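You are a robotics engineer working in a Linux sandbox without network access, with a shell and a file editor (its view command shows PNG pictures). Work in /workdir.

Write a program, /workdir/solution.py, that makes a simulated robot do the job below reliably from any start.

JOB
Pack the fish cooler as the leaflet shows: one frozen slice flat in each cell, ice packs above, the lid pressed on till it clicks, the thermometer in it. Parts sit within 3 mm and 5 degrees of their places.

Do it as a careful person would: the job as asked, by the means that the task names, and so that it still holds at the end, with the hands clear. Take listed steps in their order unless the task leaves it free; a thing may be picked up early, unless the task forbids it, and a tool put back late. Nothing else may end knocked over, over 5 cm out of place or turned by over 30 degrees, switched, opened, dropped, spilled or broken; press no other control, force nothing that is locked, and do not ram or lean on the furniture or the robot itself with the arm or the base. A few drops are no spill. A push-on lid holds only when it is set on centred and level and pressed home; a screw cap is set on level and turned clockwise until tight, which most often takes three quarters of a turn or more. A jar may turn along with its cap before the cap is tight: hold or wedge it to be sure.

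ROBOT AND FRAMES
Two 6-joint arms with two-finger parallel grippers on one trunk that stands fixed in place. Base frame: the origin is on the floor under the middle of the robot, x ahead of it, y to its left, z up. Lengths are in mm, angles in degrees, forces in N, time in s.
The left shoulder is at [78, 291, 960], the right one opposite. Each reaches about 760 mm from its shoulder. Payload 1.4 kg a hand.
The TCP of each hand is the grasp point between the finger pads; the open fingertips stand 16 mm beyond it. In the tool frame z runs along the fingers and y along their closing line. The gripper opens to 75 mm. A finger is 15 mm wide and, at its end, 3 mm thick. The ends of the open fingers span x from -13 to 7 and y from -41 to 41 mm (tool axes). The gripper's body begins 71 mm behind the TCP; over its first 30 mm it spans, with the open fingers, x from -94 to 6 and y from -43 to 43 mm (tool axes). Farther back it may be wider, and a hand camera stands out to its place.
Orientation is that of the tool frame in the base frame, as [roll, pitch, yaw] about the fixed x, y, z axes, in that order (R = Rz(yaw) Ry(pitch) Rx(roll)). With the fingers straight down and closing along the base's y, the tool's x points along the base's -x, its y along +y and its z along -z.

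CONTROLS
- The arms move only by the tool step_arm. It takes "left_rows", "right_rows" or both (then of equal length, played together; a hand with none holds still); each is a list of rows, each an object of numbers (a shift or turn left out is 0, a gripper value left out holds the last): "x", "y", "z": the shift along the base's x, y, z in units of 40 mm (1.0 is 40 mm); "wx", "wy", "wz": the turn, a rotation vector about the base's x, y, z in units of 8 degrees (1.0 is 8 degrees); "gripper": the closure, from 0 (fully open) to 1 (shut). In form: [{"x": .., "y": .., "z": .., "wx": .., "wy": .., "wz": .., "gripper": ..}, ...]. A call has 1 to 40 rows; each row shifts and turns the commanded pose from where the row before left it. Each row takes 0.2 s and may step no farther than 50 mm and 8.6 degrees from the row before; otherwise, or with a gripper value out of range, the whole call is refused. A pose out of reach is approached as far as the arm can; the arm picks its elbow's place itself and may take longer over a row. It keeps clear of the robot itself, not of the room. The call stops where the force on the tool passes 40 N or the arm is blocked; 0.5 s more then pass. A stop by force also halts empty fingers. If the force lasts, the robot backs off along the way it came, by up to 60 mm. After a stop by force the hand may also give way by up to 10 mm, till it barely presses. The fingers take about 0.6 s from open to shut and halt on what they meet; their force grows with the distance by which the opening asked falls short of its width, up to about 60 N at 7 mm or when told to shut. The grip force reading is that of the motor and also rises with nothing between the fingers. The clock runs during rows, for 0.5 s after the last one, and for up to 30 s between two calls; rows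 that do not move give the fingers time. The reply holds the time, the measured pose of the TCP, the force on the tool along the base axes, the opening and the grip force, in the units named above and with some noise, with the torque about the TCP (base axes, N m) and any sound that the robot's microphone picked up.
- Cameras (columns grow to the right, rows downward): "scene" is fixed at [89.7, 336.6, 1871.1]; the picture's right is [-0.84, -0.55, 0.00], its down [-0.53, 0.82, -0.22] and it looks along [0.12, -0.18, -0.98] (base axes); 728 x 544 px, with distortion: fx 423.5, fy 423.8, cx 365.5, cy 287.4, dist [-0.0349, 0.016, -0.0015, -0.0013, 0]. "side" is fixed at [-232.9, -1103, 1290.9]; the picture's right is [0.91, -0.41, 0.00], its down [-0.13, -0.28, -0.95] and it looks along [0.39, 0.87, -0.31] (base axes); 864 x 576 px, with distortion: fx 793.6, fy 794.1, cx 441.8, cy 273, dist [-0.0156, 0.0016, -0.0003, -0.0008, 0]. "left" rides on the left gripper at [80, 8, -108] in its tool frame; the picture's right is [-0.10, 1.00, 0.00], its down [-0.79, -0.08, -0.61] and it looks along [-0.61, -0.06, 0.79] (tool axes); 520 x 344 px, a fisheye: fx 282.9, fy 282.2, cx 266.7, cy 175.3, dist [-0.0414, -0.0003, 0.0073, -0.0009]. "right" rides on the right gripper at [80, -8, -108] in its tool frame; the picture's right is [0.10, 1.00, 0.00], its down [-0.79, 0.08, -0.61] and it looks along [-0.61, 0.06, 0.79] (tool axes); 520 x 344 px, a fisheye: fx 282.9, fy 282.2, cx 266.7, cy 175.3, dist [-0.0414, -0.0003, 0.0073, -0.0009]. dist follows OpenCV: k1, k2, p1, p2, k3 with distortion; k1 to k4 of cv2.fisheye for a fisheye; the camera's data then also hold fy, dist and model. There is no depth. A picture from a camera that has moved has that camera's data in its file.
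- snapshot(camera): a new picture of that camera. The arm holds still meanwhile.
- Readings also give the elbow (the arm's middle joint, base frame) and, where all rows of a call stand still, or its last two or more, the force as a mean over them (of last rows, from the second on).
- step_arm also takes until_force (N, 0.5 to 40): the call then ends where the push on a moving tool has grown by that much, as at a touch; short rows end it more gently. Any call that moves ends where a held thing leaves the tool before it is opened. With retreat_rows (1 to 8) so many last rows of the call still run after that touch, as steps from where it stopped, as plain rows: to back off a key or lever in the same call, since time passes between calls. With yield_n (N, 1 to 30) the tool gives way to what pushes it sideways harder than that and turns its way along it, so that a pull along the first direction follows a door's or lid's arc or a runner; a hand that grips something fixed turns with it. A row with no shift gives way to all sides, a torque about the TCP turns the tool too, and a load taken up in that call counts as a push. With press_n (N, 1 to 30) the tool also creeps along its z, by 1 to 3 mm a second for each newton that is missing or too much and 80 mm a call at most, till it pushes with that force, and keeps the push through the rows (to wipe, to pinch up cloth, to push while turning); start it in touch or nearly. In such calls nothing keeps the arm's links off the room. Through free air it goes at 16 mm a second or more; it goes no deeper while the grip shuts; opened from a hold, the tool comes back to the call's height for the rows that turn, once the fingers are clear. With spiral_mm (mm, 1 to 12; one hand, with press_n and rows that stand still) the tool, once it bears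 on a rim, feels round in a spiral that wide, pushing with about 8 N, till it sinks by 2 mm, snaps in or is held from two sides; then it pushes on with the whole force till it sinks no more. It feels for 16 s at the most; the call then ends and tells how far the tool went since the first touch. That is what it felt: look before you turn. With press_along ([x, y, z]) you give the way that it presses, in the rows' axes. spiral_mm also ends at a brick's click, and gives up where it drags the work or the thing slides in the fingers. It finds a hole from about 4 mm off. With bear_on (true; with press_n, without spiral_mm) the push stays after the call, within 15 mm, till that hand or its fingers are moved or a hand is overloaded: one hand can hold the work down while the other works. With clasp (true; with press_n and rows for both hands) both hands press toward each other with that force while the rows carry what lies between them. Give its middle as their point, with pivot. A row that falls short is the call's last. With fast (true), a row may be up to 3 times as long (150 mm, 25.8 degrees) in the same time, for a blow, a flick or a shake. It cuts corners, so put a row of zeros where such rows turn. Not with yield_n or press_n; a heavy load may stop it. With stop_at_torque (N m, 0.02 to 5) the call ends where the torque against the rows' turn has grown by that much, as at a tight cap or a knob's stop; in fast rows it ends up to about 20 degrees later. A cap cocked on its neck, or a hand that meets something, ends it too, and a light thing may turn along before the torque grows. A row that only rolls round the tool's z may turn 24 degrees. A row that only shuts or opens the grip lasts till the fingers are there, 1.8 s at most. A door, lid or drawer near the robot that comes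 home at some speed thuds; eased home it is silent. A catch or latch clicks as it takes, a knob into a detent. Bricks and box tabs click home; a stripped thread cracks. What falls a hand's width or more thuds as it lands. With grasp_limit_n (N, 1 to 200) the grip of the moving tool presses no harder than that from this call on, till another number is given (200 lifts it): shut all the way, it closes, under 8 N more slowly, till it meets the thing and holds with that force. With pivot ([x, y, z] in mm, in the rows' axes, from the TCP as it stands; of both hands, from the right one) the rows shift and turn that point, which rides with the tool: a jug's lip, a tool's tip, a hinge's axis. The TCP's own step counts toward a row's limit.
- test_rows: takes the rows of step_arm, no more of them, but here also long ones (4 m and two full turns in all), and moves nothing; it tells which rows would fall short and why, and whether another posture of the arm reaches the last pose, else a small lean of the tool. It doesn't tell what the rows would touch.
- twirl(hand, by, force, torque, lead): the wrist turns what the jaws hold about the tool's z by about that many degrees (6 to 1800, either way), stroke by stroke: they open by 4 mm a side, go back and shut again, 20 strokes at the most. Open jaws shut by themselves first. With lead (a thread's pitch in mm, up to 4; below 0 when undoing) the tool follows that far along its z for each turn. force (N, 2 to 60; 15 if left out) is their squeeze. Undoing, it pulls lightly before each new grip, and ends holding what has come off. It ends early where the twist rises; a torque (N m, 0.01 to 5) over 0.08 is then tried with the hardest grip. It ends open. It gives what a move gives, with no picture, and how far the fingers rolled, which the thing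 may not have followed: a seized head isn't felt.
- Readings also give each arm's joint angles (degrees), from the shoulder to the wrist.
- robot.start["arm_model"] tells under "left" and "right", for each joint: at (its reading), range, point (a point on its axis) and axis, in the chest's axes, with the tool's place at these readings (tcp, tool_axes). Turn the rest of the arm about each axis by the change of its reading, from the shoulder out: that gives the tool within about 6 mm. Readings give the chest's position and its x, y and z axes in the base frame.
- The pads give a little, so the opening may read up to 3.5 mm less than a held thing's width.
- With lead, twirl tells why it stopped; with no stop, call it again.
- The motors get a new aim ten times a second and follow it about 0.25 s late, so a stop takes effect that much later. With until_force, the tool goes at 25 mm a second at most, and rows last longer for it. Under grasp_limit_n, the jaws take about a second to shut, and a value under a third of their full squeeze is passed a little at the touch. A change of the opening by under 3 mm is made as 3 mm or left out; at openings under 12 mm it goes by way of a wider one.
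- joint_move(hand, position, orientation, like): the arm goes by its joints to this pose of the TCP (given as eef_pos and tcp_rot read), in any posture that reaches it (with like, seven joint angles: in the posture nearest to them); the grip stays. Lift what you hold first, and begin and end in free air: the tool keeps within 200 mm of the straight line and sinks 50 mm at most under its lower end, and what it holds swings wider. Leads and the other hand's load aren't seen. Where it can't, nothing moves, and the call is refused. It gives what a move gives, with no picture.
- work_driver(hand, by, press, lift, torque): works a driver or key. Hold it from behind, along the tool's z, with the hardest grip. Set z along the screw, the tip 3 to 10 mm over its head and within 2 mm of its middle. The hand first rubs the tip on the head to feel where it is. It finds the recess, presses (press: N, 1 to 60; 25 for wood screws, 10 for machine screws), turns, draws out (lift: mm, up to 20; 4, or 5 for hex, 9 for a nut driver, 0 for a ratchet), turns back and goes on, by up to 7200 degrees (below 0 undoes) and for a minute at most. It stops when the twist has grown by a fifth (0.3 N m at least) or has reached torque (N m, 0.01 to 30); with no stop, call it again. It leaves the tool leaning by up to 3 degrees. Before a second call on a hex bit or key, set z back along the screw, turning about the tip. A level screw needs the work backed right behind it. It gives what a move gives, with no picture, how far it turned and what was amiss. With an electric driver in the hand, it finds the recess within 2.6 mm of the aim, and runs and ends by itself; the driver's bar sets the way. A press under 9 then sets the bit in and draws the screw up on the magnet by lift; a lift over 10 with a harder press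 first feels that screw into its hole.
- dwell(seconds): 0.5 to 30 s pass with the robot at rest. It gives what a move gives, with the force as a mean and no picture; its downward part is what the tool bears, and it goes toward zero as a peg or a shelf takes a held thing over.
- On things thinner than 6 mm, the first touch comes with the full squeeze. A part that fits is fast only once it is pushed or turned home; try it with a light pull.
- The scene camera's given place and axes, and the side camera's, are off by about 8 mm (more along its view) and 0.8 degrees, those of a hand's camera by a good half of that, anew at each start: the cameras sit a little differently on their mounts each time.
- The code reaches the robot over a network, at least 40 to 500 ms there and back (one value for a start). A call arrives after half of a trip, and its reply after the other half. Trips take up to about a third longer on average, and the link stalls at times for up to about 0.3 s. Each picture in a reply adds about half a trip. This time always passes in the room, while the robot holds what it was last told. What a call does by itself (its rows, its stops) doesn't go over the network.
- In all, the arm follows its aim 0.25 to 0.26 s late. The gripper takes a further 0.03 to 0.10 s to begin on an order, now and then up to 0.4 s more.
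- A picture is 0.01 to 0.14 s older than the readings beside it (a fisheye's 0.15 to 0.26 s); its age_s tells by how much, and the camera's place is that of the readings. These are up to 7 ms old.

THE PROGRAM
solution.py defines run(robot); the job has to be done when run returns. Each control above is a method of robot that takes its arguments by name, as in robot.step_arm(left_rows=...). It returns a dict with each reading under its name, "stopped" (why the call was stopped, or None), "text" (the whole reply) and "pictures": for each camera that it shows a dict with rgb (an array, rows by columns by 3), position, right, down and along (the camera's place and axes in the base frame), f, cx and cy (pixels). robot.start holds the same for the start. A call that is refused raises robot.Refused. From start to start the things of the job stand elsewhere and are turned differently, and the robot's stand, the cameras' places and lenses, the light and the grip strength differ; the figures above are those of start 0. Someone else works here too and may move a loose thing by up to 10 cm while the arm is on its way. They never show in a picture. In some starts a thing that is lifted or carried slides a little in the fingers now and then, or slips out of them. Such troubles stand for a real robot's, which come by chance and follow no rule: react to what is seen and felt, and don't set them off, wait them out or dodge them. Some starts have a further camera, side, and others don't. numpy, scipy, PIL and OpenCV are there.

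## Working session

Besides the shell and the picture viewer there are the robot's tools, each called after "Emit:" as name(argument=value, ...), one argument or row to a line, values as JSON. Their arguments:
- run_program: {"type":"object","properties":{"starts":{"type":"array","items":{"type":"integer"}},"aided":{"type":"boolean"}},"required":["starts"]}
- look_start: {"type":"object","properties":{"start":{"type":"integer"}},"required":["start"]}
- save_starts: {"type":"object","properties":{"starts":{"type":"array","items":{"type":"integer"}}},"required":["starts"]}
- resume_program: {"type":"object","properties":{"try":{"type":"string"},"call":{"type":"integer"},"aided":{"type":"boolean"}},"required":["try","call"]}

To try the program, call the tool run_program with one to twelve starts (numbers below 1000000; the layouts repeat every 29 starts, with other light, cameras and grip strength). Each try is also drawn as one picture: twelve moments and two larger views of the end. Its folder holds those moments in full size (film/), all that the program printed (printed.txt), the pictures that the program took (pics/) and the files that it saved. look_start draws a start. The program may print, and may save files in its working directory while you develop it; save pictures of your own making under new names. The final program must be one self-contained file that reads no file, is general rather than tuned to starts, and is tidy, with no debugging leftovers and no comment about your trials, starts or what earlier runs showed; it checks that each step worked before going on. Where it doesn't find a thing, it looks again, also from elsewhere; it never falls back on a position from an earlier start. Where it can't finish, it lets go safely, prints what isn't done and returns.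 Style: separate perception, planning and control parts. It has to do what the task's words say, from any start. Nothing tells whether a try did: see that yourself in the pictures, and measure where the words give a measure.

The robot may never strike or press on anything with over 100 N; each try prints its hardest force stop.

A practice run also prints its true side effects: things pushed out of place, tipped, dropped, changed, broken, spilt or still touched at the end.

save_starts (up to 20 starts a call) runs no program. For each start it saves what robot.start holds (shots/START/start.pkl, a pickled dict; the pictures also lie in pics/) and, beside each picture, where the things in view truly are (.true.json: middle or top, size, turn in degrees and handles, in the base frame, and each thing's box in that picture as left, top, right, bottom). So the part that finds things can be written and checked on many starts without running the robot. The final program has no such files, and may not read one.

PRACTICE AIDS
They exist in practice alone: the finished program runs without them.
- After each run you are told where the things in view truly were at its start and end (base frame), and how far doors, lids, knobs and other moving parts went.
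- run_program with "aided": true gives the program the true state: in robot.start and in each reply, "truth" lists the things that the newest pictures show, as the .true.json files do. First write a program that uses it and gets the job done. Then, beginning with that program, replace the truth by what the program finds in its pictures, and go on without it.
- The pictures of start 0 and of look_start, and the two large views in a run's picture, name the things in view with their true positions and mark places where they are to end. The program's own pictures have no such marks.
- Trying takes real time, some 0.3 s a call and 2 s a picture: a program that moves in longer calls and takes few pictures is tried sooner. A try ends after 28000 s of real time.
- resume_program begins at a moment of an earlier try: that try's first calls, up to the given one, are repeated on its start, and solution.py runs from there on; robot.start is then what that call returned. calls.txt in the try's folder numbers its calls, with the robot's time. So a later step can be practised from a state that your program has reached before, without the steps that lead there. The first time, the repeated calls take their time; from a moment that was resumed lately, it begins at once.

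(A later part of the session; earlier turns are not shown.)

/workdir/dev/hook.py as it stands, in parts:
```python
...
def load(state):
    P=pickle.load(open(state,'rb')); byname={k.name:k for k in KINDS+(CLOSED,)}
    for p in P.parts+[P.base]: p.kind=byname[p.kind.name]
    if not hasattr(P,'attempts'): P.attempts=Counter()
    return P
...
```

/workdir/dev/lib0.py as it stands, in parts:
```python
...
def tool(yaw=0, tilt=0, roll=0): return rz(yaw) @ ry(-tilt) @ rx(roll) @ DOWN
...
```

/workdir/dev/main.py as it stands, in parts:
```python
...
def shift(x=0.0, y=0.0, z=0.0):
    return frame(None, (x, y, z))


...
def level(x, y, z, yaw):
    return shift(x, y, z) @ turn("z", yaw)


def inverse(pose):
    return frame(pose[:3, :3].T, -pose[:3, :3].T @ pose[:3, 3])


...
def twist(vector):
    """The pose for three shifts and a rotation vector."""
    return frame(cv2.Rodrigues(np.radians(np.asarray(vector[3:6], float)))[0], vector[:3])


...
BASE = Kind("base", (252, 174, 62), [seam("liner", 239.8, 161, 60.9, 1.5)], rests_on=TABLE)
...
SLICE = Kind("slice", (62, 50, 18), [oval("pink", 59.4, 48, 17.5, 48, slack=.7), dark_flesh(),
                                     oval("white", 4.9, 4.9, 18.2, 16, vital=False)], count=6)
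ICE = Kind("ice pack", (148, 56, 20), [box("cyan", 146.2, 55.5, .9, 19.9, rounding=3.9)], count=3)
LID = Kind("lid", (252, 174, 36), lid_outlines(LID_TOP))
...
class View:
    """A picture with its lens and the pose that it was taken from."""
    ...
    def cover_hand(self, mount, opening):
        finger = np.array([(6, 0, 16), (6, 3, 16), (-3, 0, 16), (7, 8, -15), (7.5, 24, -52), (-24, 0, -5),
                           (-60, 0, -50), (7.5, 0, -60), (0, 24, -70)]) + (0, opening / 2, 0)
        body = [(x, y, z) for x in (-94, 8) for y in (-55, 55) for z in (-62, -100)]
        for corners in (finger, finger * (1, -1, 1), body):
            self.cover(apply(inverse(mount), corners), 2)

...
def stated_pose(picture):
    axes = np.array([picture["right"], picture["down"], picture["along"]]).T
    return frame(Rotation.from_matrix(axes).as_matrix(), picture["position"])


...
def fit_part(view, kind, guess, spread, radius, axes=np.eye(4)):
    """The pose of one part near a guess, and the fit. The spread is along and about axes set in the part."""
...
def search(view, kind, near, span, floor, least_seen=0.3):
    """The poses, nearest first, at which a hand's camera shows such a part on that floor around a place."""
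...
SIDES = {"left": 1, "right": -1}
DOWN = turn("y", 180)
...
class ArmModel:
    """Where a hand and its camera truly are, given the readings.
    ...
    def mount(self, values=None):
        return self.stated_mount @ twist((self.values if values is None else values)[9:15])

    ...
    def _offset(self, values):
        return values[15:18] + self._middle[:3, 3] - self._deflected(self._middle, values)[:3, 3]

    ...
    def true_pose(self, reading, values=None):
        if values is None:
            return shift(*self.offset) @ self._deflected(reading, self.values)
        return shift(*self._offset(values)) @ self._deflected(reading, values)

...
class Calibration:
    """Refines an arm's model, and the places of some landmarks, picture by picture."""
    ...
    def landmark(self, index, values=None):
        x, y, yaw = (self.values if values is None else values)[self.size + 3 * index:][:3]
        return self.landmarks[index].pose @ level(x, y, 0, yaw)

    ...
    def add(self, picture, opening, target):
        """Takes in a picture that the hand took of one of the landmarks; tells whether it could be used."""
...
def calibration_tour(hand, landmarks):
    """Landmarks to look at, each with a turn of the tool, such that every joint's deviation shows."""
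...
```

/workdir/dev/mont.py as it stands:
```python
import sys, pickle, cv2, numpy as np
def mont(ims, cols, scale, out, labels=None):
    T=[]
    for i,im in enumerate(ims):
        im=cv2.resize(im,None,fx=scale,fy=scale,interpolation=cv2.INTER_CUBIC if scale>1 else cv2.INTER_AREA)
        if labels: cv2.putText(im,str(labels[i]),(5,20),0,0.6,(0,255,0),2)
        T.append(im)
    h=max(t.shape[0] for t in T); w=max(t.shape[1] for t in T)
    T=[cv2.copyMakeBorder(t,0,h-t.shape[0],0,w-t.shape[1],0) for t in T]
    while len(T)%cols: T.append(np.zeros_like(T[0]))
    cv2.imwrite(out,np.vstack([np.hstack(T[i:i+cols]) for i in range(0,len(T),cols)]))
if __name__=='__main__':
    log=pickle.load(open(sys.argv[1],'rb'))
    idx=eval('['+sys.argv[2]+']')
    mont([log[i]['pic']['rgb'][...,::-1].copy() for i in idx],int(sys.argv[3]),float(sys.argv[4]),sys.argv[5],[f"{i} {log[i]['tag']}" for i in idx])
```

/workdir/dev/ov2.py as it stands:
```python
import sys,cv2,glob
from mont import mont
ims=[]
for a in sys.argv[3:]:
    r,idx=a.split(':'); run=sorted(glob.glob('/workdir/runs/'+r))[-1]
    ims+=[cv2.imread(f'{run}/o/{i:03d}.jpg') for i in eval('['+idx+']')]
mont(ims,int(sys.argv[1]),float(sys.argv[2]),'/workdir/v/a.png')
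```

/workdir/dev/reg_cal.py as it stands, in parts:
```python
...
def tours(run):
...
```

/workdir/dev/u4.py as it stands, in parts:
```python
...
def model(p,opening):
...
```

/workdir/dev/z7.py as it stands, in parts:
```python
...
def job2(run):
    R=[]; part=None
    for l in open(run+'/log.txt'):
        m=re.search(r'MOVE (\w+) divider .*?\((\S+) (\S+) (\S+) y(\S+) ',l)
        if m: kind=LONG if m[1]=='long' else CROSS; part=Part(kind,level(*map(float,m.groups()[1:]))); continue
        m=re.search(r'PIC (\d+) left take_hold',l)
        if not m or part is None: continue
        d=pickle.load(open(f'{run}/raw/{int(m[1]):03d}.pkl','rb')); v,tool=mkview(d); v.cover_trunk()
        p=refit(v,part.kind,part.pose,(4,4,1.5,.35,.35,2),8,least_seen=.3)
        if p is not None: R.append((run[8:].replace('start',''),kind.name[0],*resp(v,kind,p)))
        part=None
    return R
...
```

```bash
cd /workdir/dev; sed -n '231,262p;343,385p;534,560p;760,790p' ../runs/042_start203/log.txt | cut -c1-170; grep CAL ../runs/042_start203/log.txt; echo; grep -E "refit base" ../runs/042_start203/log.txt | awk '{print $1,$6,$7,$8,$9}' | tr '\n' ' ' | cut -c1-3500; echo; echo;  grep -E "refit base" ../runs/042_start136/log.txt | awk '{print $1,$6,$7,$9}' | tr '\n' ' ' | cut -c1-3500
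```

```text
[324/592s] MOVE slice left tilt 15 cost 0.8 (341.4 -112.9 744.0 y9.3 l0.0) -> (0.0 -37.6 12.0 y-90.0 l0.0) seat 2
[325/595s]    grip 66 -> 66.0 0.1
[327/598s] PIC 46 left take_hold
[327/598s]    refit slice m39/48/48 s1.7 (346.5 -114.2 745.5 y10.1 l0.1) d[ 4.9 -2.1  1.5  0.  -0.   0.8]
[329/602s]    settle 1 [-1.3  0.4  0.9  0.1  0.3 -0.1] lag -0.6 
[330/602s] PIC 47 left take_hold
[330/602s]    refit slice m23/48/48 s0.8 NONE
[330/602s] SETBACK the slice is not under the hand
[331/606s] STATE 331 slice
[331/606s] MOVE slice left tilt 20 cost 1.1 (346.5 -114.2 745.5 y10.1 l0.1) -> (0.0 -37.6 12.0 y-90.0 l0.0) seat 2
[331/606s]    grip 66 -> 66.0 0.0
[333/608s] PIC 48 left take_hold
[333/608s]    refit slice m34/48/48 s0.7 (346.5 -115.0 746.4 y10.2 l0.1) d[-0.1 -0.8  1.   0.  -0.1  0.1]
[337/614s]    settle 3 [-0.6 -1.3  2.2 -0.2 -0.2  0.1] lag 0.5 
[338/614s] PIC 49 left take_hold
[338/614s]    refit slice m29/48/48 s1.2 NONE
[338/614s] SETBACK the slice is not under the hand
[339/618s] STATE 339 slice
[339/618s] MOVE slice left tilt 24 cost 1.6 (346.5 -115.0 746.4 y10.2 l0.1) -> (0.0 -37.6 12.0 y-90.0 l0.0) seat 2
[339/618s]    grip 66 -> 66.0 0.0
[341/620s] PIC 50 left take_hold
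[341/620s]    refit slice m42/48/48 s0.8 (346.2 -114.6 747.5 y10.5 l0.2) d[-0.3  0.5  1.1  0.  -0.1  0.3]
[343/623s]    settle 1 [-0.   0.6 -1.4  0.1  0.1 -0.2] lag 3.9 
[344/623s] PIC 51 left take_hold
[344/623s]    refit slice m39/48/48 s1.1 (346.0 -114.0 749.1 y10.7 l0.2) d[-0.1  0.6  1.6 -0.  -0.1  0.2]
[348/630s]    settle 4 [-0.1  0.5  0.7  0.2  0.1  0.1] lag -0.8 
[351/634s]    lower 3 [0.2 0.4 1.2 0.  0.1 0.1] lag 4.2 [0.7, -0.9, 0.0]
[351/634s]    settle 0 [0.2 0.4 1.2 0.  0.1 0.1] lag 4.2 
[353/637s]    grip 0 -> 49.2 17.7
[356/645s] PIC 52 left place
[356/645s]    load m14/30/48 s1.6 [ 0.1 -0.   0.8 -0.  -1.2  0.6]
[356/645s]    refit base m148/148/182 s0.9 (480.1 212.7 740.6 y90.1 l0.2) d[ 1.7  0.6 -1.   0.  -0.1  0.3]
[481/832s] MOVE slice left tilt 0 cost 3.6 (258.4 -119.1 744.0 y-1.6 l0.0) -> (0.0 37.6 12.0 y-90.0 l0.0) seat 3
[482/834s]    grip 66 -> 66.0 0.1
[484/838s] PIC 66 left take_hold
[484/838s]    refit slice m31/48/48 s1.2 NONE
[484/838s]    refit slice m34/48/48 s0.9 (260.9 -121.8 745.6 y-1.4 l0.1) d[ 0.6 -0.6  1.6 -0.  -0.1  8.6]
[484/838s]    refit slice m33/48/48 s0.6 (261.8 -241.8 744.8 y29.5 l0.1) d[ 0.1  1.4  0.8 -0.1  0.  -0.5]
[486/842s]    settle 1 [ 1.  -0.6  0.7 -0.  -0.  -0.2] lag 2.0 
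[487/842s] PIC 67 left take_hold
[487/842s]    refit slice m24/48/48 s1.2 NONE
[487/842s] SETBACK the slice is not under the hand
[488/845s] STATE 488 slice
[488/845s] MOVE slice left tilt 4 cost 5.3 (260.9 -121.8 745.6 y-1.4 l0.1) -> (0.0 37.6 12.0 y-90.0 l0.0) seat 3
[488/845s]    grip 66 -> 66.0 0.1
[490/847s] PIC 68 left take_hold
[490/847s]    refit slice m33/48/48 s0.7 (261.2 -122.1 746.6 y-1.1 l0.1) d[ 0.3 -0.3  1.  -0.  -0.1  0.2]
[493/852s]    settle 2 [ 0.2 -1.2  1.2 -0.  -0.1 -0.3] lag 2.2 
[494/852s] PIC 69 left take_hold
[494/852s]    refit slice m30/48/48 s1.1 NONE
[494/852s] SETBACK the slice is not under the hand
[495/856s] STATE 495 slice
[495/856s] MOVE slice left tilt 0 cost 5.6 (261.2 -122.1 746.6 y-1.1 l0.1) -> (0.0 37.6 12.0 y-90.0 l0.0) seat 3
[495/856s]    grip 66 -> 66.0 0.0
[497/857s] PIC 70 left take_hold
[497/857s]    refit slice m42/48/48 s0.6 (260.1 -121.0 747.3 y-1.0 l0.1) d[-1.   1.1  0.7  0.  -0.   0.2]
[499/861s]    settle 1 [-1.3 -0.3 -0.5  0.1  0.1  0.1] lag 1.8 
[500/861s] PIC 71 left take_hold
[500/861s]    refit slice m29/48/48 s0.9 NONE
[500/861s] SETBACK the slice is not under the hand
[501/864s] STATE 501 slice
[501/864s] MOVE slice left tilt 4 cost 6.0 (260.1 -121.0 747.3 y-1.0 l0.1) -> (0.0 37.6 12.0 y-90.0 l0.0) seat 3
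[501/864s]    grip 66 -> 66.0 0.0
[503/866s] PIC 72 left take_hold
[503/866s]    refit slice m40/48/48 s0.6 (259.8 -122.1 748.1 y-1.3 l0.2) d[-0.3 -1.1  0.8  0.  -0.  -0.3]
[505/869s]    settle 1 [ 0.8  0.4  0.3  0.3 -0.   0.1] lag 2.9 
[506/869s] PIC 73 left take_hold
[506/869s]    refit slice m42/48/48 s1.0 (260.2 -120.7 749.3 y-1.0 l0.2) d[ 0.4  1.4  1.3  0.  -0.   0.3]
[509/874s]    settle 3 [-0.9 -0.1  1.1 -0.1 -0.1  0.1] lag -0.1 
[512/878s]    lower 3 [ 0.6 -1.   1.8 -0.3 -0.2 -0.3] lag 2.2 [-1.5, 2.6, 0.6]
[513/880s]    settle 1 [-0.2 -0.   0.4  0.  -0.1 -0.2] lag 2.1 
[515/884s]    grip 0 -> 48.8 17.6
[518/891s] PIC 74 left place
[518/891s]    load m6/38/48 s0.8 [ 0.1  0.1  1.4  0.   0.  -0.2]
[518/891s]    refit base m128/128/182 s0.7 (480.1 211.6 740.8 y89.9 l0.2) d[-0.3  1.  -0.7  0.  -0.1 -0.1]
[795/1323s] MOVE slice left tilt 10 cost 1.8 (299.7 -106.0 744.0 y40.0 l0.0) -> (76.7 37.6 12.0 y90.0 l0.0) seat 5
[797/1330s]    grip 66 -> 66.0 0.1
[799/1335s] PIC 100 left take_hold
[799/1335s]    refit slice m7/48/48 s0.5 NONE
[799/1335s]    refit slice m32/48/48 s0.7 (292.5 -116.1 745.3 y39.5 l0.1) d[ 0.5 -0.6  1.3  0.   0.1 -0.5]
[801/1339s]    settle 1 [-1.1  0.2 -1.1  0.2  0.4 -0.1] lag 1.9 
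[802/1339s] PIC 101 left take_hold
[802/1339s]    refit slice m23/48/48 s1.0 NONE
[802/1339s] SETBACK the slice is not under the hand
[803/1343s] STATE 803 slice
[803/1343s] MOVE slice left tilt 15 cost 1.9 (292.5 -116.1 745.3 y39.5 l0.1) -> (76.7 37.6 12.0 y90.0 l0.0) seat 5
[803/1343s]    grip 66 -> 66.0 0.1
[805/1345s] PIC 102 left take_hold
[805/1345s]    refit slice m26/48/48 s0.6 NONE
[805/1345s]    refit slice m28/48/48 s0.9 NONE
[805/1345s] SETBACK the slice is not where it was
[805/1345s] STATE 805 slice
[807/1352s]    grip 75 -> 74.9 0.1
[809/1356s] PIC 103 right glance
[809/1356s]    refit slice m47/48/48 s0.2 (298.7 -109.2 744.1 y40.2 l0.0) d[ 0.7  0.6  0.1  0.  -0.   0.2]
[809/1356s]    refit slice m41/48/48 s0.4 (290.8 -118.8 759.2 y40.2 l0.1) d[-0.3 -0.7 -0.8 -0.   0.1  0.2]
[809/1356s]    refit slice m7/48/48 s0.4 NONE
[809/1356s]    refit slice m2/48/48 s0.6 NONE
[809/1356s]    refit slice m2/48/48 s0.3 NONE
[809/1356s] MOVE slice left tilt 10 cost 2.5 (298.7 -109.2 744.1 y40.2 l0.0) -> (76.7 37.6 12.0 y-90.0 l0.0) seat 5
[810/1362s]    grip 66 -> 66.0 0.0
[812/1368s] PIC 104 left take_hold
[1118/1826s] MOVE ice pack right tilt 38 cost 5.1 (479.0 -195.9 744.0 y4.3 l0.0) -> (-76.7 0.0 36.0 y-90.0 l0.0) seat 0
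[1120/1832s]    grip 72 -> 71.9 0.0
[1122/1836s] PIC 138 right take_hold
[1122/1836s]    refit ice pack m74/82/102 s0.6 (477.5 -194.6 743.6 y4.2 l0.1) d[-1.3  1.4 -0.4 -0.   0.1 -0.1]
[1124/1840s]    settle 1 [ 0.5 -0.   0.7  0.   0.1 -0.1] lag -0.2 
[1125/1840s] PIC 139 right take_hold
[1125/1840s]    refit ice pack m97/102/102 s0.8 (478.6 -194.3 743.6 y4.1 l0.2) d[ 1.1  0.2  0.  -0.1 -0.2 -0.2]
[1126/1842s]    settle 1 [-0.6  0.4 -1.3 -0.  -0.1 -0.2] lag 0.6 
[1130/1847s]    lower 4 [ 0.6  0.2  0.2 -0.  -0.3  0. ] lag 1.9 [0.5, 0.5, 0.9]
[1130/1847s]    settle 0 [ 0.6  0.2  0.2 -0.  -0.3  0. ] lag 1.9 
[1132/1850s]    grip 0 -> 55.8 29.8
[1135/1857s] PIC 140 right place
[1135/1857s]    load m64/75/102 s0.5 [-0.1  0.   0.8 -0.1 -0.2 -0.1]
[1135/1857s]    refit base m105/111/182 s1.3 (480.9 215.8 740.4 y89.6 l0.5) d[ 0.9 -1.4  1.4  0.2  0.1 -0.6]
[1135/1857s] SETBACK the ice pack's place is out of reach
[1137/1862s] PIC 141 right put_down
[1137/1862s]    load m74/75/102 s0.3 [ 0.1  0.   0.  -0.1 -0.1  0. ]
[1140/1867s]    settle 3 [ 0.6 -0.   0.6  0.1 -0.2 -0.2] lag -3.0 
[1145/1874s]    lower 5 [-5.5 -0.6 -4.6 -0.2  1.5  0.1] lag 7.7 [-1.1, 0.9, 3.0]
[1147/1877s]    grip 68 -> 67.7 0.1
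[1149/1884s] END cpu 78
[22/64s] CAL right [ 0.4 -2.   0.2  0.7  1.3 -1.2  1.3  1.3  2.9  0.4 -0.2 -0.9 -0.4 -0.7 -0.   3.1 10.8 -1.4]
[43/150s] CAL left [-0.2 -1.4  0.3  2.3 -0.9  5.3  0.4  1.8  4.1 -0.6 -1.5 -4.1 -0.1  0.5 -0.2  3.5 12.3  0.5]

[60/186s] NONE    [60/186s] (481.2 211.0 740.0 y89.9 [60/186s] (285.0 213.9 742.7 y90.0 [79/215s] (482.1 209.6 741.7 y89.7 [87/226s] (482.5 209.3 741.9 y89.8 [109/259s] (481.5 210.8 740.7 y89.8 [127/294s] (480.4 211.3 741.3 y89.8 [147/324s] (481.3 211.1 741.6 y89.8 [180/371s] (481.2 210.3 741.6 y89.7 [196/400s] (479.9 211.4 740.0 y89.6 [215/427s] (481.1 211.3 741.0 y89.9 [245/471s] (481.1 211.3 741.3 y89.9 [247/475s] (480.6 211.6 740.5 y89.8 [264/504s] (481.7 212.2 740.2 y89.9 [268/511s] (482.1 211.8 742.1 y90.0 [286/537s] (480.6 211.5 741.6 y89.8 [288/539s] (480.8 211.0 741.3 y89.8 [291/546s] (481.8 211.9 741.9 y90.0 [324/592s] (480.8 211.0 741.6 y89.8 [356/645s] (480.1 212.7 740.6 y90.1 [359/649s] (481.1 211.1 741.3 y90.0 [377/675s] (479.9 212.6 740.3 y90.0 [379/677s] (479.5 213.7 739.8 y90.1 [382/685s] (481.5 212.5 741.5 y90.0 [409/723s] (480.0 212.3 740.4 y90.0 [426/752s] (479.9 212.4 741.0 y89.9 [429/756s] (480.8 210.8 741.5 y89.8 [445/779s] (481.0 212.6 741.5 y90.0 [447/781s] (481.0 212.5 741.6 y90.0 [450/788s] (481.2 209.5 742.1 y89.7 [481/832s] (481.1 211.9 741.5 y90.0 [518/891s] (480.1 211.6 740.8 y89.9 [521/895s] (481.1 211.7 741.3 y89.9 [536/917s] (480.8 212.6 741.0 y90.0 [538/919s] (480.8 213.2 741.2 y90.0 [541/926s] (481.3 211.5 741.1 y90.0 [581/981s] (480.7 210.9 741.3 y89.8 [583/984s] (480.4 211.4 741.2 y89.8 [586/990s] (481.0 212.0 741.4 y90.0 [611/1026s] (480.7 211.0 741.3 y89.8 [661/1119s] (479.7 212.3 739.5 y89.9 [665/1125s] (481.5 212.0 741.0 y90.1 [680/1147s] (480.5 213.1 739.9 y90.0 [682/1149s] (480.3 213.9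 739.7 y90.0 [685/1156s] (481.4 214.3 740.9 y90.3 [717/1201s] (480.7 213.2 740.0 y90.0 [719/1204s] (480.2 213.0 740.0 y89.9 [722/1211s] (481.7 214.1 740.9 y90.2 [762/1266s] (480.7 213.5 740.2 y90.0 [829/1398s] (480.1 214.3 739.4 y90.1 [834/1404s] (480.7 212.8 740.2 y90.1 [857/1439s] (480.5 214.3 740.7 y90.2 [859/1441s] (480.3 214.8 740.9 y90.3 [861/1444s] (479.7 215.7 740.4 y90.4 [863/1447s] (479.9 212.8 741.3 y90.0 [865/1450s] (480.3 215.2 741.3 y90.2 [867/1452s] (480.0 215.7 741.2 y90.2 [869/1454s] (480.1 214.9 740.4 y90.2 [871/1457s] (479.7 213.9 739.7 y90.1 [873/1459s] (479.8 215.2 739.5 y90.3 [876/1467s] (481.8 213.2 741.4 y90.4 [911/1516s] (479.9 213.5 741.3 y90.1 [913/1519s] (479.9 213.4 741.2 y90.0 [916/1526s] (480.2 213.8 740.0 y90.0 [955/1581s] (480.1 215.0 740.0 y90.2 [970/1607s] (480.0 214.2 740.7 y90.2 [978/1617s] (480.3 213.5 741.7 y90.3 [1004/1654s] (479.0 213.0 740.9 y90.1 [1027/1692s] (479.3 215.1 740.1 y90.5 [1031/1698s] (480.4 214.9 740.4 y90.3 [1059/1738s] (479.3 214.9 738.7 y90.2 [1061/1740s] (479.2 216.7 737.5 y90.4 [1064/1746s] (480.6 214.6 739.8 y89.8 [1089/1782s] (479.2 214.9 738.8 y90.2 [1091/1785s] (479.2 216.6 737.5 y90.4 [1094/1791s] (480.5 214.2 740.0 y89.8 [1118/1826s] (479.4 215.0 739.0 y90.2 [1135/1857s] (480.9 215.8 740.4 y89.6 


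[71/197s] NONE   [71/197s] (403.0 206.2 y89.9 [71/197s] NONE   [92/227s] (403.9 207.0 y90.0 [102/241s] (404.3 206.9 y90.1 [124/274s] (401.7 207.0 y89.9 [141/306s] (400.2 206.4 y89.9 [160/332s] (401.9 207.6 y90.1 [187/370s] (400.7 206.4 y89.9 [206/402s] (400.9 207.2 y89.8 [225/429s] (401.7 206.6 y89.9 [253/471s] (401.0 206.8 y89.9 [255/474s] (401.6 207.9 y90.0 [272/502s] (400.7 207.9 y90.1 [276/508s] (401.8 208.2 y90.0 [292/530s] (400.9 206.2 y89.8 [294/533s] (400.9 206.2 y89.8 [297/539s] (401.0 208.0 y90.0 [317/567s] (401.3 206.8 y89.9 [340/604s] (401.3 207.9 y90.0 [345/611s] (402.3 207.7 y89.9 [359/632s] (400.9 206.9 y89.9 [361/634s] (400.4 206.6 y89.9 [364/641s] (402.0 207.9 y90.0 [388/675s] (401.1 206.9 y89.8 [404/702s] (400.9 206.8 y90.0 [407/705s] (402.1 207.3 y90.1 [428/735s] (401.7 208.0 y90.1 [430/737s] (401.3 207.9 y90.1 [433/743s] (401.8 205.9 y89.9 [458/778s] (401.6 207.8 y90.1 [476/812s] (400.8 205.5 y90.0 [485/824s] (401.0 205.2 y89.8 [503/849s] (402.1 203.1 y89.9 [505/851s] (400.1 204.6 y90.2 [509/866s] (401.1 205.8 y90.1 [540/917s] (400.2 204.6 y90.1 [542/919s] (400.2 204.6 y90.2 [566/966s] (401.0 208.4 y90.2 [571/973s] (402.3 206.5 y90.2 [589/999s] (401.7 206.9 y90.1 [591/1001s] (401.8 207.6 y90.2 [594/1007s] (402.3 207.1 y90.2 [621/1044s] (401.9 206.6 y90.0 [696/1186s] (401.8 207.6 y90.1 [700/1192s] (402.0 206.3 y90.0 [719/1220s] (401.2 206.0 y90.0 [721/1222s] (401.4 207.7 y90.2 [723/1225s] (401.3 207.1 y90.2 [726/1235s] (400.4 205.2 y90.1 [728/1238s] (400.5 205.0 y90.1 [731/1248s] (401.1 206.4 y90.0 [733/1250s] (402.0 207.4 y90.2 [735/1253s] (402.1 207.9 y90.2 [738/1259s] (401.9 207.8 y90.2 [762/1293s] (401.6 206.4 y90.0 [777/1318s] (401.8 207.5 y90.3 [780/1322s] (401.8 205.7 y90.0 [807/1360s] (401.9 205.6 y90.0 [809/1362s] (401.0 205.7 y90.0 [812/1368s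] (402.2 206.6 y90.2 [839/1405s] (401.9 205.6 y90.0 [841/1407s] (401.2 205.6 y90.0 [844/1413s] (402.5 206.6 y90.2 [869/1448s] (402.2 205.7 y90.0 [871/1450s] (401.3 205.8 y90.0 [889/1483s] (401.1 204.4 y90.0 [894/1489s] (402.8 203.6 y89.7 [922/1528s] (400.4 204.4 y90.0 [974/1618s] (401.1 208.3 y90.0 [979/1624s] (402.7 205.6 y90.0 [1012/1671s] (401.9 205.4 y90.0 [1016/1682s] (400.7 204.3 y90.0 [1019/1693s] (401.8 205.5 y90.0 [1021/1695s] (402.1 205.7 y90.0 [1039/1726s] (401.7 204.4 y90.1 
```

```bash
cd /workdir/dev; python3 ov2.py 2 1.0 042_start203:46,47,67,101
```

```text
(no output)
```

View /workdir/v/a.png

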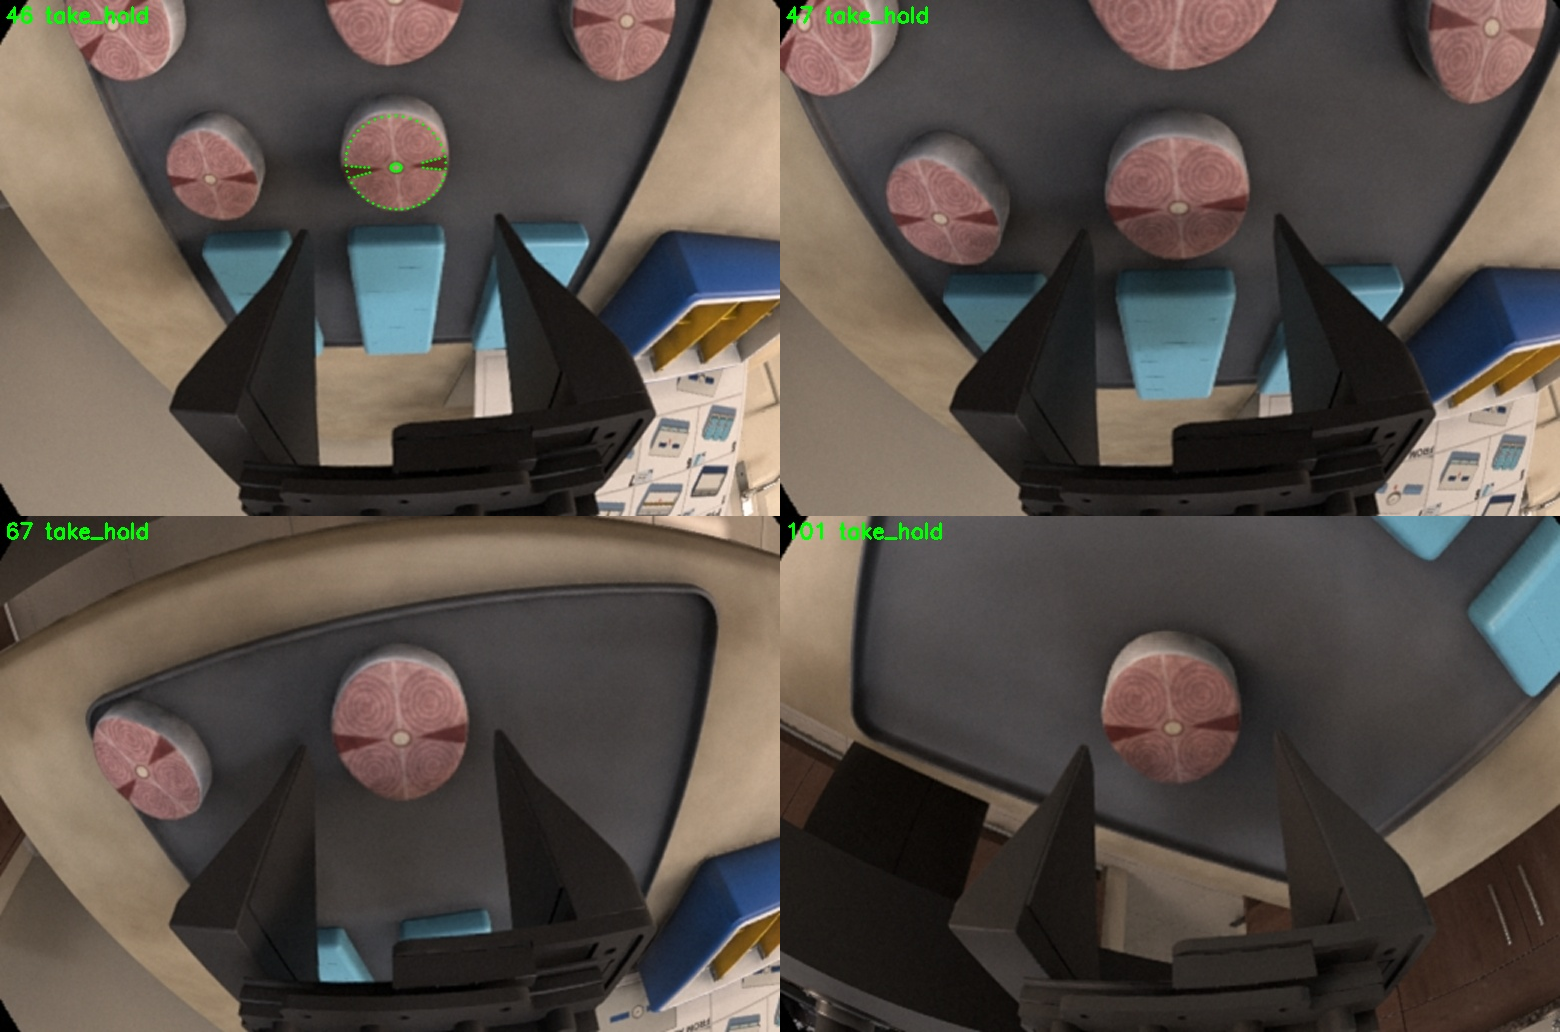

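```bash
cd /workdir/dev; export OMP_NUM_THREADS=1 OPENBLAS_NUM_THREADS=1; sed -n '1,44p' ../runs/042_start203/log.txt | grep -E "cal|CAL" | cut -c1-120; cat > z12.py <<'EOF'
import pickle,sys
from main import *
np.set_printoptions(precision=1,suppress=True,linewidth=220)
run='../runs/042_start203'
def view_of(d,hand):
    m=d['model']; tool=m.true_pose(stated_pose(d['pic'])@inverse(m.stated_mount)); v=View(d['pic'],tool@m.mount()); v.cover_hand(m.mount(),d['reply'][hand+'_grip_width']); return v,tool
for n,g in ((46,(346.5,-114.2,10)),(47,(346.5,-114.2,10)),(51,(346.5,-114.2,10)),(66,(260.9,-121.8,-1.4)),(67,(260.9,-121.8,-1.4)),(101,(292.5,-116.1,39.5))):
    d=pickle.load(open(f'{run}/raw/{n:03d}.pkl','rb')); v,tool=view_of(d,'left')
    for z in (744,750):
        p=level(g[0],g[1],z,g[2])
        for i in range(3): p,r=fit_part(v,SLICE,p,(4,4,8,.3,.3,5),6)
        print(n,tool[:3,3],p[:3,3],r.matched,r.in_view)
EOF
python3 z12.py; grep -E "refit slice|lower" ../runs/042_start203/log.txt | sed -n '1,12p' | cut -c1-130
```

```text
[8/26s] PIC 2 right calibrate
[8/26s]    cal True 237/441 s6.0
[10/32s] PIC 3 right calibrate
[10/32s]    cal True 427/446 s3.1
[12/39s] PIC 4 right calibrate
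[12/39s]    cal True 507/513 s1.9
[14/46s] PIC 5 right calibrate
[14/46s]    cal True 469/470 s3.3
[16/50s] PIC 6 right calibrate
[16/50s]    cal True 503/521 s2.1
[18/55s] PIC 7 right calibrate
[18/55s]    cal True 603/619 s4.1
[20/59s] PIC 8 right calibrate
[20/59s]    cal True 258/259 s3.3
[22/64s] PIC 9 right calibrate
[22/64s]    cal False 36/36 s1.0
[22/64s] CAL right [ 0.4 -2.   0.2  0.7  1.3 -1.2  1.3  1.3  2.9  0.4 -0.2 -0.9 -0.4 -0.7 -0.   3.1 10.8 -1.4]
[25/75s] PIC 10 left calibrate
[25/75s]    cal True 136/490 s3.7
[27/89s] PIC 11 left calibrate
[27/89s]    cal True 478/478 s2.2
[29/98s] PIC 12 left calibrate
[29/98s]    cal True 343/343 s1.7
[31/106s] PIC 13 left calibrate
[31/106s]    cal True 392/392 s2.1
[33/112s] PIC 14 left calibrate
[33/112s]    cal True 435/435 s3.4
[35/123s] PIC 15 left calibrate
[35/123s]    cal True 502/502 s2.9
[37/134s] PIC 16 left calibrate
[37/134s]    cal True 82/88 s2.8
[39/139s] PIC 17 left calibrate
[39/139s]    cal True 88/88 s2.5
[41/144s] PIC 18 left calibrate
[41/144s]    cal False 36/36 s1.6
[43/150s] PIC 19 left calibrate
[43/150s]    cal True 510/520 s2.1
[43/150s] CAL left [-0.2 -1.4  0.3  2.3 -0.9  5.3  0.4  1.8  4.1 -0.6 -1.5 -4.1 -0.1  0.5 -0.2  3.5 12.3  0.5]
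46 [ 324.7 -114.9  835.3] [ 340.2 -114.9  752.9] [48.] [48.]
46 [ 324.7 -114.9  835.3] [ 340.1 -114.9  753. ] [48.] [48.]
47 [ 345.2 -115.4  787.7] [ 339.  -116.6  753.1] [47.] [48.]
47 [ 345.2 -115.4  787.7] [ 339.  -116.6  753.1] [47.] [48.]
51 [ 341.5 -116.1  791.7] [ 345.  -112.6  746.6] [17.] [48.]
51 [ 341.5 -116.1  791.7] [ 340.9 -114.6  752.8] [48.] [48.]
66 [ 258.2 -118.8  836.1] [ 256.6 -121.3  754.2] [48.] [48.]
66 [ 258.2 -118.8  836.1] [ 256.6 -121.3  754.2] [48.] [48.]
67 [ 260.9 -121.2  789.1] [ 257.9 -121.   754.2] [47.] [48.]
67 [ 260.9 -121.2  789.1] [ 257.9 -121.   754.3] [47.] [48.]
101 [ 295.2 -117.1  790.1] [ 297.6 -112.2  754.6] [48.] [48.]
101 [ 295.2 -117.1  790.1] [ 297.6 -112.2  754.6] [48.] [48.]
[55/172s]    lower 4 [-0.1  0.2 -0.   0.2  0.   0.1] lag 1.4 [-0.2, 0.0, -0.3]
[71/204s]    lower 8 [ -0.9  -1.1 -11.2  -0.6   0.5  -0.2] lag 12.5 [-0.3, -1.1, 6.2]
[78/215s]    lower 1 [-0.3  0.2  0.8 -0.   0.  -0.1] lag 1.9 [0.4, 0.3, 0.6]
[86/226s]    lower 3 [-0.3 -0.3  0.6 -0.1 -0.1  0. ] lag 1.6 [-0.2, 0.3, 0.6]
[99/243s]    lower 12 [-0.2 -0.4 -0.6 -0.2 -0.1 -0. ] lag 7.6 [-1.8, -0.3, 3.0]
[120/281s]    lower 4 [ 0.7  0.8  1.3  0.1 -0.   0.2] lag 0.8 [0.1, 0.2, -0.1]
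[139/312s]    lower 8 [ -0.4  -0.3 -11.4  -0.    0.2  -0. ] lag 15.8 [4.8, -0.1, 7.4]
[146/324s]    lower 1 [ 0.2 -0.9  0.   0.1 -0.   0.1] lag 4.0 [0.2, 0.5, 0.0]
[171/357s]    lower 19 [-1.2  0.4 -1.1  0.1  0.3 -0.1] lag 11.2 [1.3, -0.8, 2.5]
[190/388s]    lower 4 [-0.7 -0.5  0.9 -0.1  0.1  0.2] lag -0.6 [1.0, 3.1, -0.3]
[207/416s]    lower 8 [ -1.2   0.1 -12.7  -0.   -0.1   0. ] lag 13.0 [4.6, 1.2, 7.0]
[214/427s]    lower 1 [ 0.  -0.9 -0.3 -0.  -0.1  0. ] lag 4.1 [-0.5, -0.6, 0.4]
```

```bash
cd /workdir/dev; export OMP_NUM_THREADS=1 OPENBLAS_NUM_THREADS=1; cat > z13.py <<'EOF'
import pickle,sys,glob,re
from main import *
np.set_printoptions(precision=1,suppress=True,linewidth=220)
def view_of(d,hand):
    m=d['model']; tool=m.true_pose(stated_pose(d['pic'])@inverse(m.stated_mount)); v=View(d['pic'],tool@m.mount()); v.cover_hand(m.mount(),d['reply'][hand+'_grip_width']); return v,tool
for run in [r for a in sys.argv[1:] for r in sorted(glob.glob('../runs/'+a))]:
    L=open(run+'/log.txt').read().split('\n'); out=[]
    for i,l in enumerate(L):
        m=re.search(r'PIC (\d+) (\w+) take_hold',l)
        if not m: continue
        k=re.search(r'refit (slice|ice pack) \S+ \S+ \((\S+) (\S+) (\S+) y(\S+) ',L[i+1])
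        if not k: continue
        kind=SLICE if k[1]=='slice' else ICE
        d=pickle.load(open(f'{run}/raw/{int(m[1]):03d}.pkl','rb')); v,tool=view_of(d,m[2])
        if tool[2,3]<815: continue
        p=level(*map(float,k.groups()[1:]))
        for i in range(3): p,r=fit_part(v,kind,p,(4,4,8,.3,.3,5),6)
        out.append(f"{m[2][0]}{k[1][0]}({p[0,3]:.0f},{p[1,3]:.0f}):{p[2,3]-744:+.1f}")
    print(run[8:].replace('start',''),' '.join(out))
EOF
python3 z13.py '042*' '035*'; python3 -c "
import pickle
d=pickle.load(open('/workdir/runs/042_start203/raw/046.pkl','rb')); print({k:v for k,v in d['reply'].items() if 'chest' in k or 'left_j' in k})"
```

```text
042_108 ls(407,-25):+4.1 ls(409,65):+3.5 ls(492,64):+2.3 ls(489,-29):+2.9 ls(403,-118):+3.5 rs(488,-121):+0.6 ls(440,-74):+1.5 li(623,59):+0.0 ri(619,-33):-0.1 li(508,40):+1.2 ri(616,-125):-1.2 li(472,-9):+2.0
042_136 ls(354,-42):+4.1 ls(357,-135):+3.5 ls(272,-46):+4.3 rs(364,-228):-0.7 ls(273,-138):+6.0 rs(286,-205):+2.3 ls(336,-108):+4.4 ls(332,-105):+4.3 li(485,-38):+0.7 ri(490,-132):-0.4 ri(493,-225):-0.4 li(402,-91):+2.5
042_203 ls(334,-21):+6.9 ls(340,-115):+9.0 ls(340,-116):+9.2 ls(340,-115):+9.0 ls(250,-29):+7.5 ls(257,-122):+10.4 ls(257,-121):+10.1 ls(256,-122):+10.8 rs(350,-204):-0.5 ls(314,-109):+7.3 rs(259,-233):+0.6 ls(297,-110):+6.7 li(465,-12):+4.5 li(472,-104):+6.3 ri(478,-195):-0.5
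042_211 ls(403,-79):+6.3 ls(403,15):+4.3 ls(320,13):+4.3 ls(320,-78):+5.5 ls(316,-187):+5.7 rs(401,-153):+2.5 ls(378,-97):+6.0 li(535,14):+2.0 li(536,-78):+2.6 ri(533,-170):-0.1 li(443,-63):+3.5
042_214 ls(317,-48):+4.9 ls(402,43):+3.0 ls(320,43):+3.7 ls(401,-50):+3.9 ls(318,-142):+7.9 ls(316,-135):+5.1 rs(401,-142):-0.5 ls(384,-100):+2.3 li(533,40):+0.5 li(531,-52):+1.0 ri(530,-145):-1.0 li(416,-44):+2.4
042_219 ls(373,77):+3.3 ls(375,-16):+4.2 ls(292,-20):+5.1 ls(295,-112):+6.9 ls(290,72):+3.6 ls(375,-129):+3.6 li(502,80):+1.7 li(505,-11):+1.4 ri(511,-103):-0.7 li(435,-42):+3.4
035_100 ls(289,-139):+4.8 ls(372,-140):+3.3 rs(369,-327):-0.2 rs(288,-233):+2.2 rs(362,-249):+1.4 rs(285,-326):+2.0 ls(300,-150):+4.5 ri(503,-146):-0.3 ri(501,-240):-0.3 ri(498,-332):+0.0 li(335,-150):+3.1
035_105 ls(405,31):+0.8 ls(403,-61):+5.0 ls(486,31):+2.7 rs(485,-61):+1.4 ls(455,-36):+3.1 rs(400,-154):-2.6 ls(407,-68):+2.8 rs(486,-153):-0.4 ls(438,-52):+2.1 li(618,30):+0.6 ri(627,-61):-2.9 li(487,28):+1.2 ri(618,-153):+0.5 li(455,-3):+2.1
035_108 ls(407,-25):+3.6 ls(410,66):+3.5 ls(493,64):+2.4 ls(485,68):+2.8 ls(490,-28):+2.4 ls(404,-117):+3.6 rs(488,-121):+0.2 ls(440,-73):+0.9 li(623,60):-0.4 ri(619,-33):+0.3 li(507,40):+1.1 ri(617,-125):-0.8 li(489,7):+1.6
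035_113 rs(417,-299):+0.9 rs(501,-210):+1.2 rs(422,-115):+1.8 rs(505,-116):+1.8 ls(435,-125):+2.8 rs(419,-206):+1.9 ls(437,-127):+2.4 rs(501,-301):+0.2 ls(437,-129):+0.7 ri(636,-120):-0.8 ri(631,-306):-1.5 ri(633,-213):-1.2 li(469,-143):+0.6
035_115 ls(285,-110):+3.5 ls(204,-116):+2.2 rs(300,-294):-0.2 rs(293,-203):+2.2 ls(284,-140):+2.9 rs(210,-208):+2.4 ls(283,-137):+1.6 rs(224,-283):+2.9 ls(270,-169):+3.4 li(416,-102):-0.7 ri(428,-285):-0.4 ri(423,-194):-0.6
035_117 ls(253,19):+4.1 ls(325,-1):+4.1 ls(330,91):+3.3 ls(322,-93):+3.3 ls(248,94):+3.8 ls(237,-89):+6.5 li(461,84):+1.5 li(455,-8):+2.4 li(450,-100):+2.4
035_129 ls(401,-139):+2.6 ls(318,-137):+4.3 rs(399,-324):-0.4 rs(317,-229):+1.6 rs(392,-244):+1.6 rs(315,-322):+1.7 ls(332,-145):+4.4 ri(532,-143):-1.6 ri(529,-328):-0.8 ri(530,-235):-0.5 li(366,-145):+2.6 li(362,-140):+2.8
035_136 
{'left_joint angles': [59.4, 53.6, 0.0, 57.7, 60.0, 103.1, 73.6], 'chest position': [0.0, 0.0, 959.9], 'chest axes': [[1.0, 0.0, 0.0], [0.0, 1.0, 0.0], [0.0, 0.0, 1.0]]}
```

```bash
cd /workdir/dev; export OMP_NUM_THREADS=1 OPENBLAS_NUM_THREADS=1; cat > z14.py <<'EOF'
from reg_cal import *
import main
np.set_printoptions(precision=1,suppress=True,linewidth=220)
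class M2(ArmModel):
    SPREAD=np.r_[ArmModel.SPREAD,float(sys.argv[1]),float(sys.argv[1])]
    def __init__(s,hand,m):
        s.hand,s.stated_mount=hand,m; s._middle=shift(420,300*SIDES[hand],800)@DOWN
        s.values=np.r_[np.zeros(6),.14,.15,.3,np.zeros(11)]; s.offset=s._offset(s.values)
    def _deflected(s,reading,values):
        S=shift(60,300*SIDES[s.hand],900)
        return S@twist(np.r_[0,0,0,values[18:20],0])@inverse(S)@ArmModel._deflected(s,reading,values)
def job(run):
    res=[]; models={}
    for hand,ns,parts in tours(run):
        D=[pickle.load(open(f'{run}/raw/{n:03d}.pkl','rb')) for n in ns]
        L=[p for p in parts if p.kind in(BASE,LID,ICE,SLICE)]
        C=Calibration(M2(hand,D[0]['model'].stated_mount),L); fits=[]; f=C._fit
        C._fit=lambda *a,**k:(fits.append(f(*a,**k)),fits[-1])[1]
        target=next(calibration_tour(hand,L))[0]; o=[]
        for d in D:
            ok=C.add(d['pic'],d['reply'][hand+'_grip_width'],target); r=fits[-1]
            o.append(f"{'' if ok else 'X'}{r.surprise:.1f}")
        if C.pictures>=4:
            for i,p in enumerate(L): p.pose=C.landmark(i)
        models[hand]=C.model
        res.append(f"{run[8:].replace('start','')} {hand[0]} {' '.join(o)} {C.model.values*np.r_[[1]*6,[10]*3,[1]*9,10,10]}")
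    L=open(run+'/log.txt').read().split('\n'); out=[]
    for i,l in enumerate(L):
        m=re.search(r'PIC (\d+) (\w+) take_hold',l)
        if not m: continue
        k=re.search(r'refit (slice|ice pack) \S+ \S+ \((\S+) (\S+) (\S+) y(\S+) ',L[i+1])
        if not k: continue
        kind=SLICE if k[1]=='slice' else ICE
        d=pickle.load(open(f'{run}/raw/{int(m[1]):03d}.pkl','rb')); M=models[m[2]]
        tool=M.true_pose(stated_pose(d['pic'])@inverse(M.stated_mount)); v=View(d['pic'],tool@M.mount()); v.cover_hand(M.mount(),d['reply'][m[2]+'_grip_width'])
        if tool[2,3]<815: continue
        p=level(*map(float,k.groups()[1:]))
        for i in range(3): p,r=fit_part(v,kind,p,(4,4,8,.3,.3,5),8)
        out.append(f"{m[2][0]}{k[1][0]}{p[2,3]-744:+.1f}")
    return '\n'.join(res)+'\n     '+' '.join(out)
for a in sys.argv[2:]:
    for r in sorted(glob.glob('../runs/'+a)): print(job(r),flush=True)
EOF
timeout 550 python3 z14.py .7 042_start203 042_start211 042_start136 035_start105 035_start129 | cut -c1-220
```

```text
042_203 r 1.4 2.9 1.7 2.6 2.0 2.3 1.3 X1.2 [ 0.3 -0.4 -0.   0.7  0.9 -1.1  0.7  1.1  2.7  0.   0.  -0.8 -0.3 -0.6 -0.1  3.8 10.8 -0.1 -1.3 -9.9]
042_203 l 2.0 1.8 1.7 1.9 2.7 1.7 1.6 1.7 X1.1 1.3 [ -0.    0.4  -0.5   2.4  -0.5   5.3   0.4   1.7   3.6  -0.4  -1.5  -4.1  -0.1   0.4  -0.2   2.9  12.8  -0.2   2.  -13.6]
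     ls+2.0 ls+1.9 ls+2.1 ls+2.0 ls+2.1 ls+2.1 ls+2.0 ls+2.7 rs-0.3 ls-0.0 rs+0.5 ls-0.3 li+0.2 li-0.4 ri+0.6
042_211 r 3.0 2.5 2.9 4.4 2.3 2.5 2.6 0.5 [ 0.5 -0.1 -0.5  0.5 -0.1  1.9  0.5  0.9  1.8  3.1  2.5 -0.6 -0.2  0.3 -0.1 29.7  3.6 -1.6  0.3 -5.1]
042_211 l 1.9 2.4 2.0 0.8 2.1 2.6 X1.8 4.0 1.9 2.0 [ 1.4 -0.6  0.2  2.5  1.2  0.5  0.6  1.3  2.6 -2.1  5.9  4.1 -0.3  0.1  0.4 20.9  5.2 -1.2  3.3 -5.1]
     ls+1.7 ls+1.9 ls+2.2 ls+1.1 ls-1.2 rs+2.5 ls+1.3 li-1.1 li-1.9 ri+0.3 li-0.7
042_136 r 2.3 2.9 2.4 3.9 2.2 2.9 3.1 X2.9 [ 0.3 -0.3 -0.2  1.2 -0.5  6.   0.5  1.   2.  -1.4 -1.1 -2.   0.2  0.6  0.  27.7  9.1 -1.   0.3 -8.5]
042_136 l 2.0 1.9 1.7 1.8 2.8 1.6 0.9 1.8 X0.7 1.9 [ 0.   0.5 -1.1  2.3 -1.7  2.1  0.2  1.6  3.3  3.9 -1.6 -4.7 -0.5 -0.1  0.2 20.7 11.1 -0.3 -0.4 -8.1]
     ls+3.1 ls+2.5 ls+2.7 rs-0.8 ls+3.8 rs+2.0 ls+2.9 ls+2.9 li+0.5 ri+0.0 ri+0.2 li+1.4
035_105 r 2.7 X4.3 5.7 3.6 4.0 4.9 3.2 5.3 [  0.5  -3.1   4.5  -3.9  -0.6   2.1  -1.6   1.4   2.5   4.    2.2   5.2  -0.1   0.1  -0.1   2.7  16.1   2.3 -21.8 -17.4]
035_105 r 2.3 4.9 3.0 4.1 5.4 3.0 3.3 [-0.5 -0.   1.5 -3.   1.9  0.  -1.5  0.3 -1.   4.3  2.   5.6 -0.1 -0.  -0.1 -5.4 17.3 -5.   3.4 -0.8]
035_105 l 2.0 3.3 2.3 2.2 2.8 2.1 1.7 1.2 2.1 3.3 [ -0.4  -0.5  -0.4   1.3  -0.2   1.    0.7   1.4   3.7  -2.2  -3.2  -4.6   0.1   0.2  -0.    3.6  16.2  -1.1   1.  -10.4]
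     ls-0.8 ls+1.8 ls+1.1 rs+3.1 ls+1.0 rs-2.9 ls-0.1 rs+0.4 ls-0.7 li-1.1 ri-0.8 li-0.4 ri+1.7 li+0.1
035_129 r 1.2 2.3 2.4 2.2 0.9 3.7 2.1 2.7 [ 0.9 -0.9  0.5  0.7  0.9  2.6  0.7  0.9  2.3 -2.2  5.   0.4  0.2  0.7  0.  11.3  3.2 -1.1  0.3 -7.3]
035_129 l 1.7 1.8 1.4 2.4 2.8 2.1 1.6 2.2 2.0 2.3 [  0.5   0.8  -0.2  -2.4  -0.8  -2.8   0.3   1.5   2.7  -4.8   2.1  -5.6   0.4   0.2   0.    4.7   2.9  -1.3   0.9 -13.4]
     ls+1.4 ls+1.5 rs-0.5 rs+1.4 rs+1.8 rs+1.6 ls+1.8 ri-1.2 ri-0.5 ri-0.0 li-0.5 li-0.4
```

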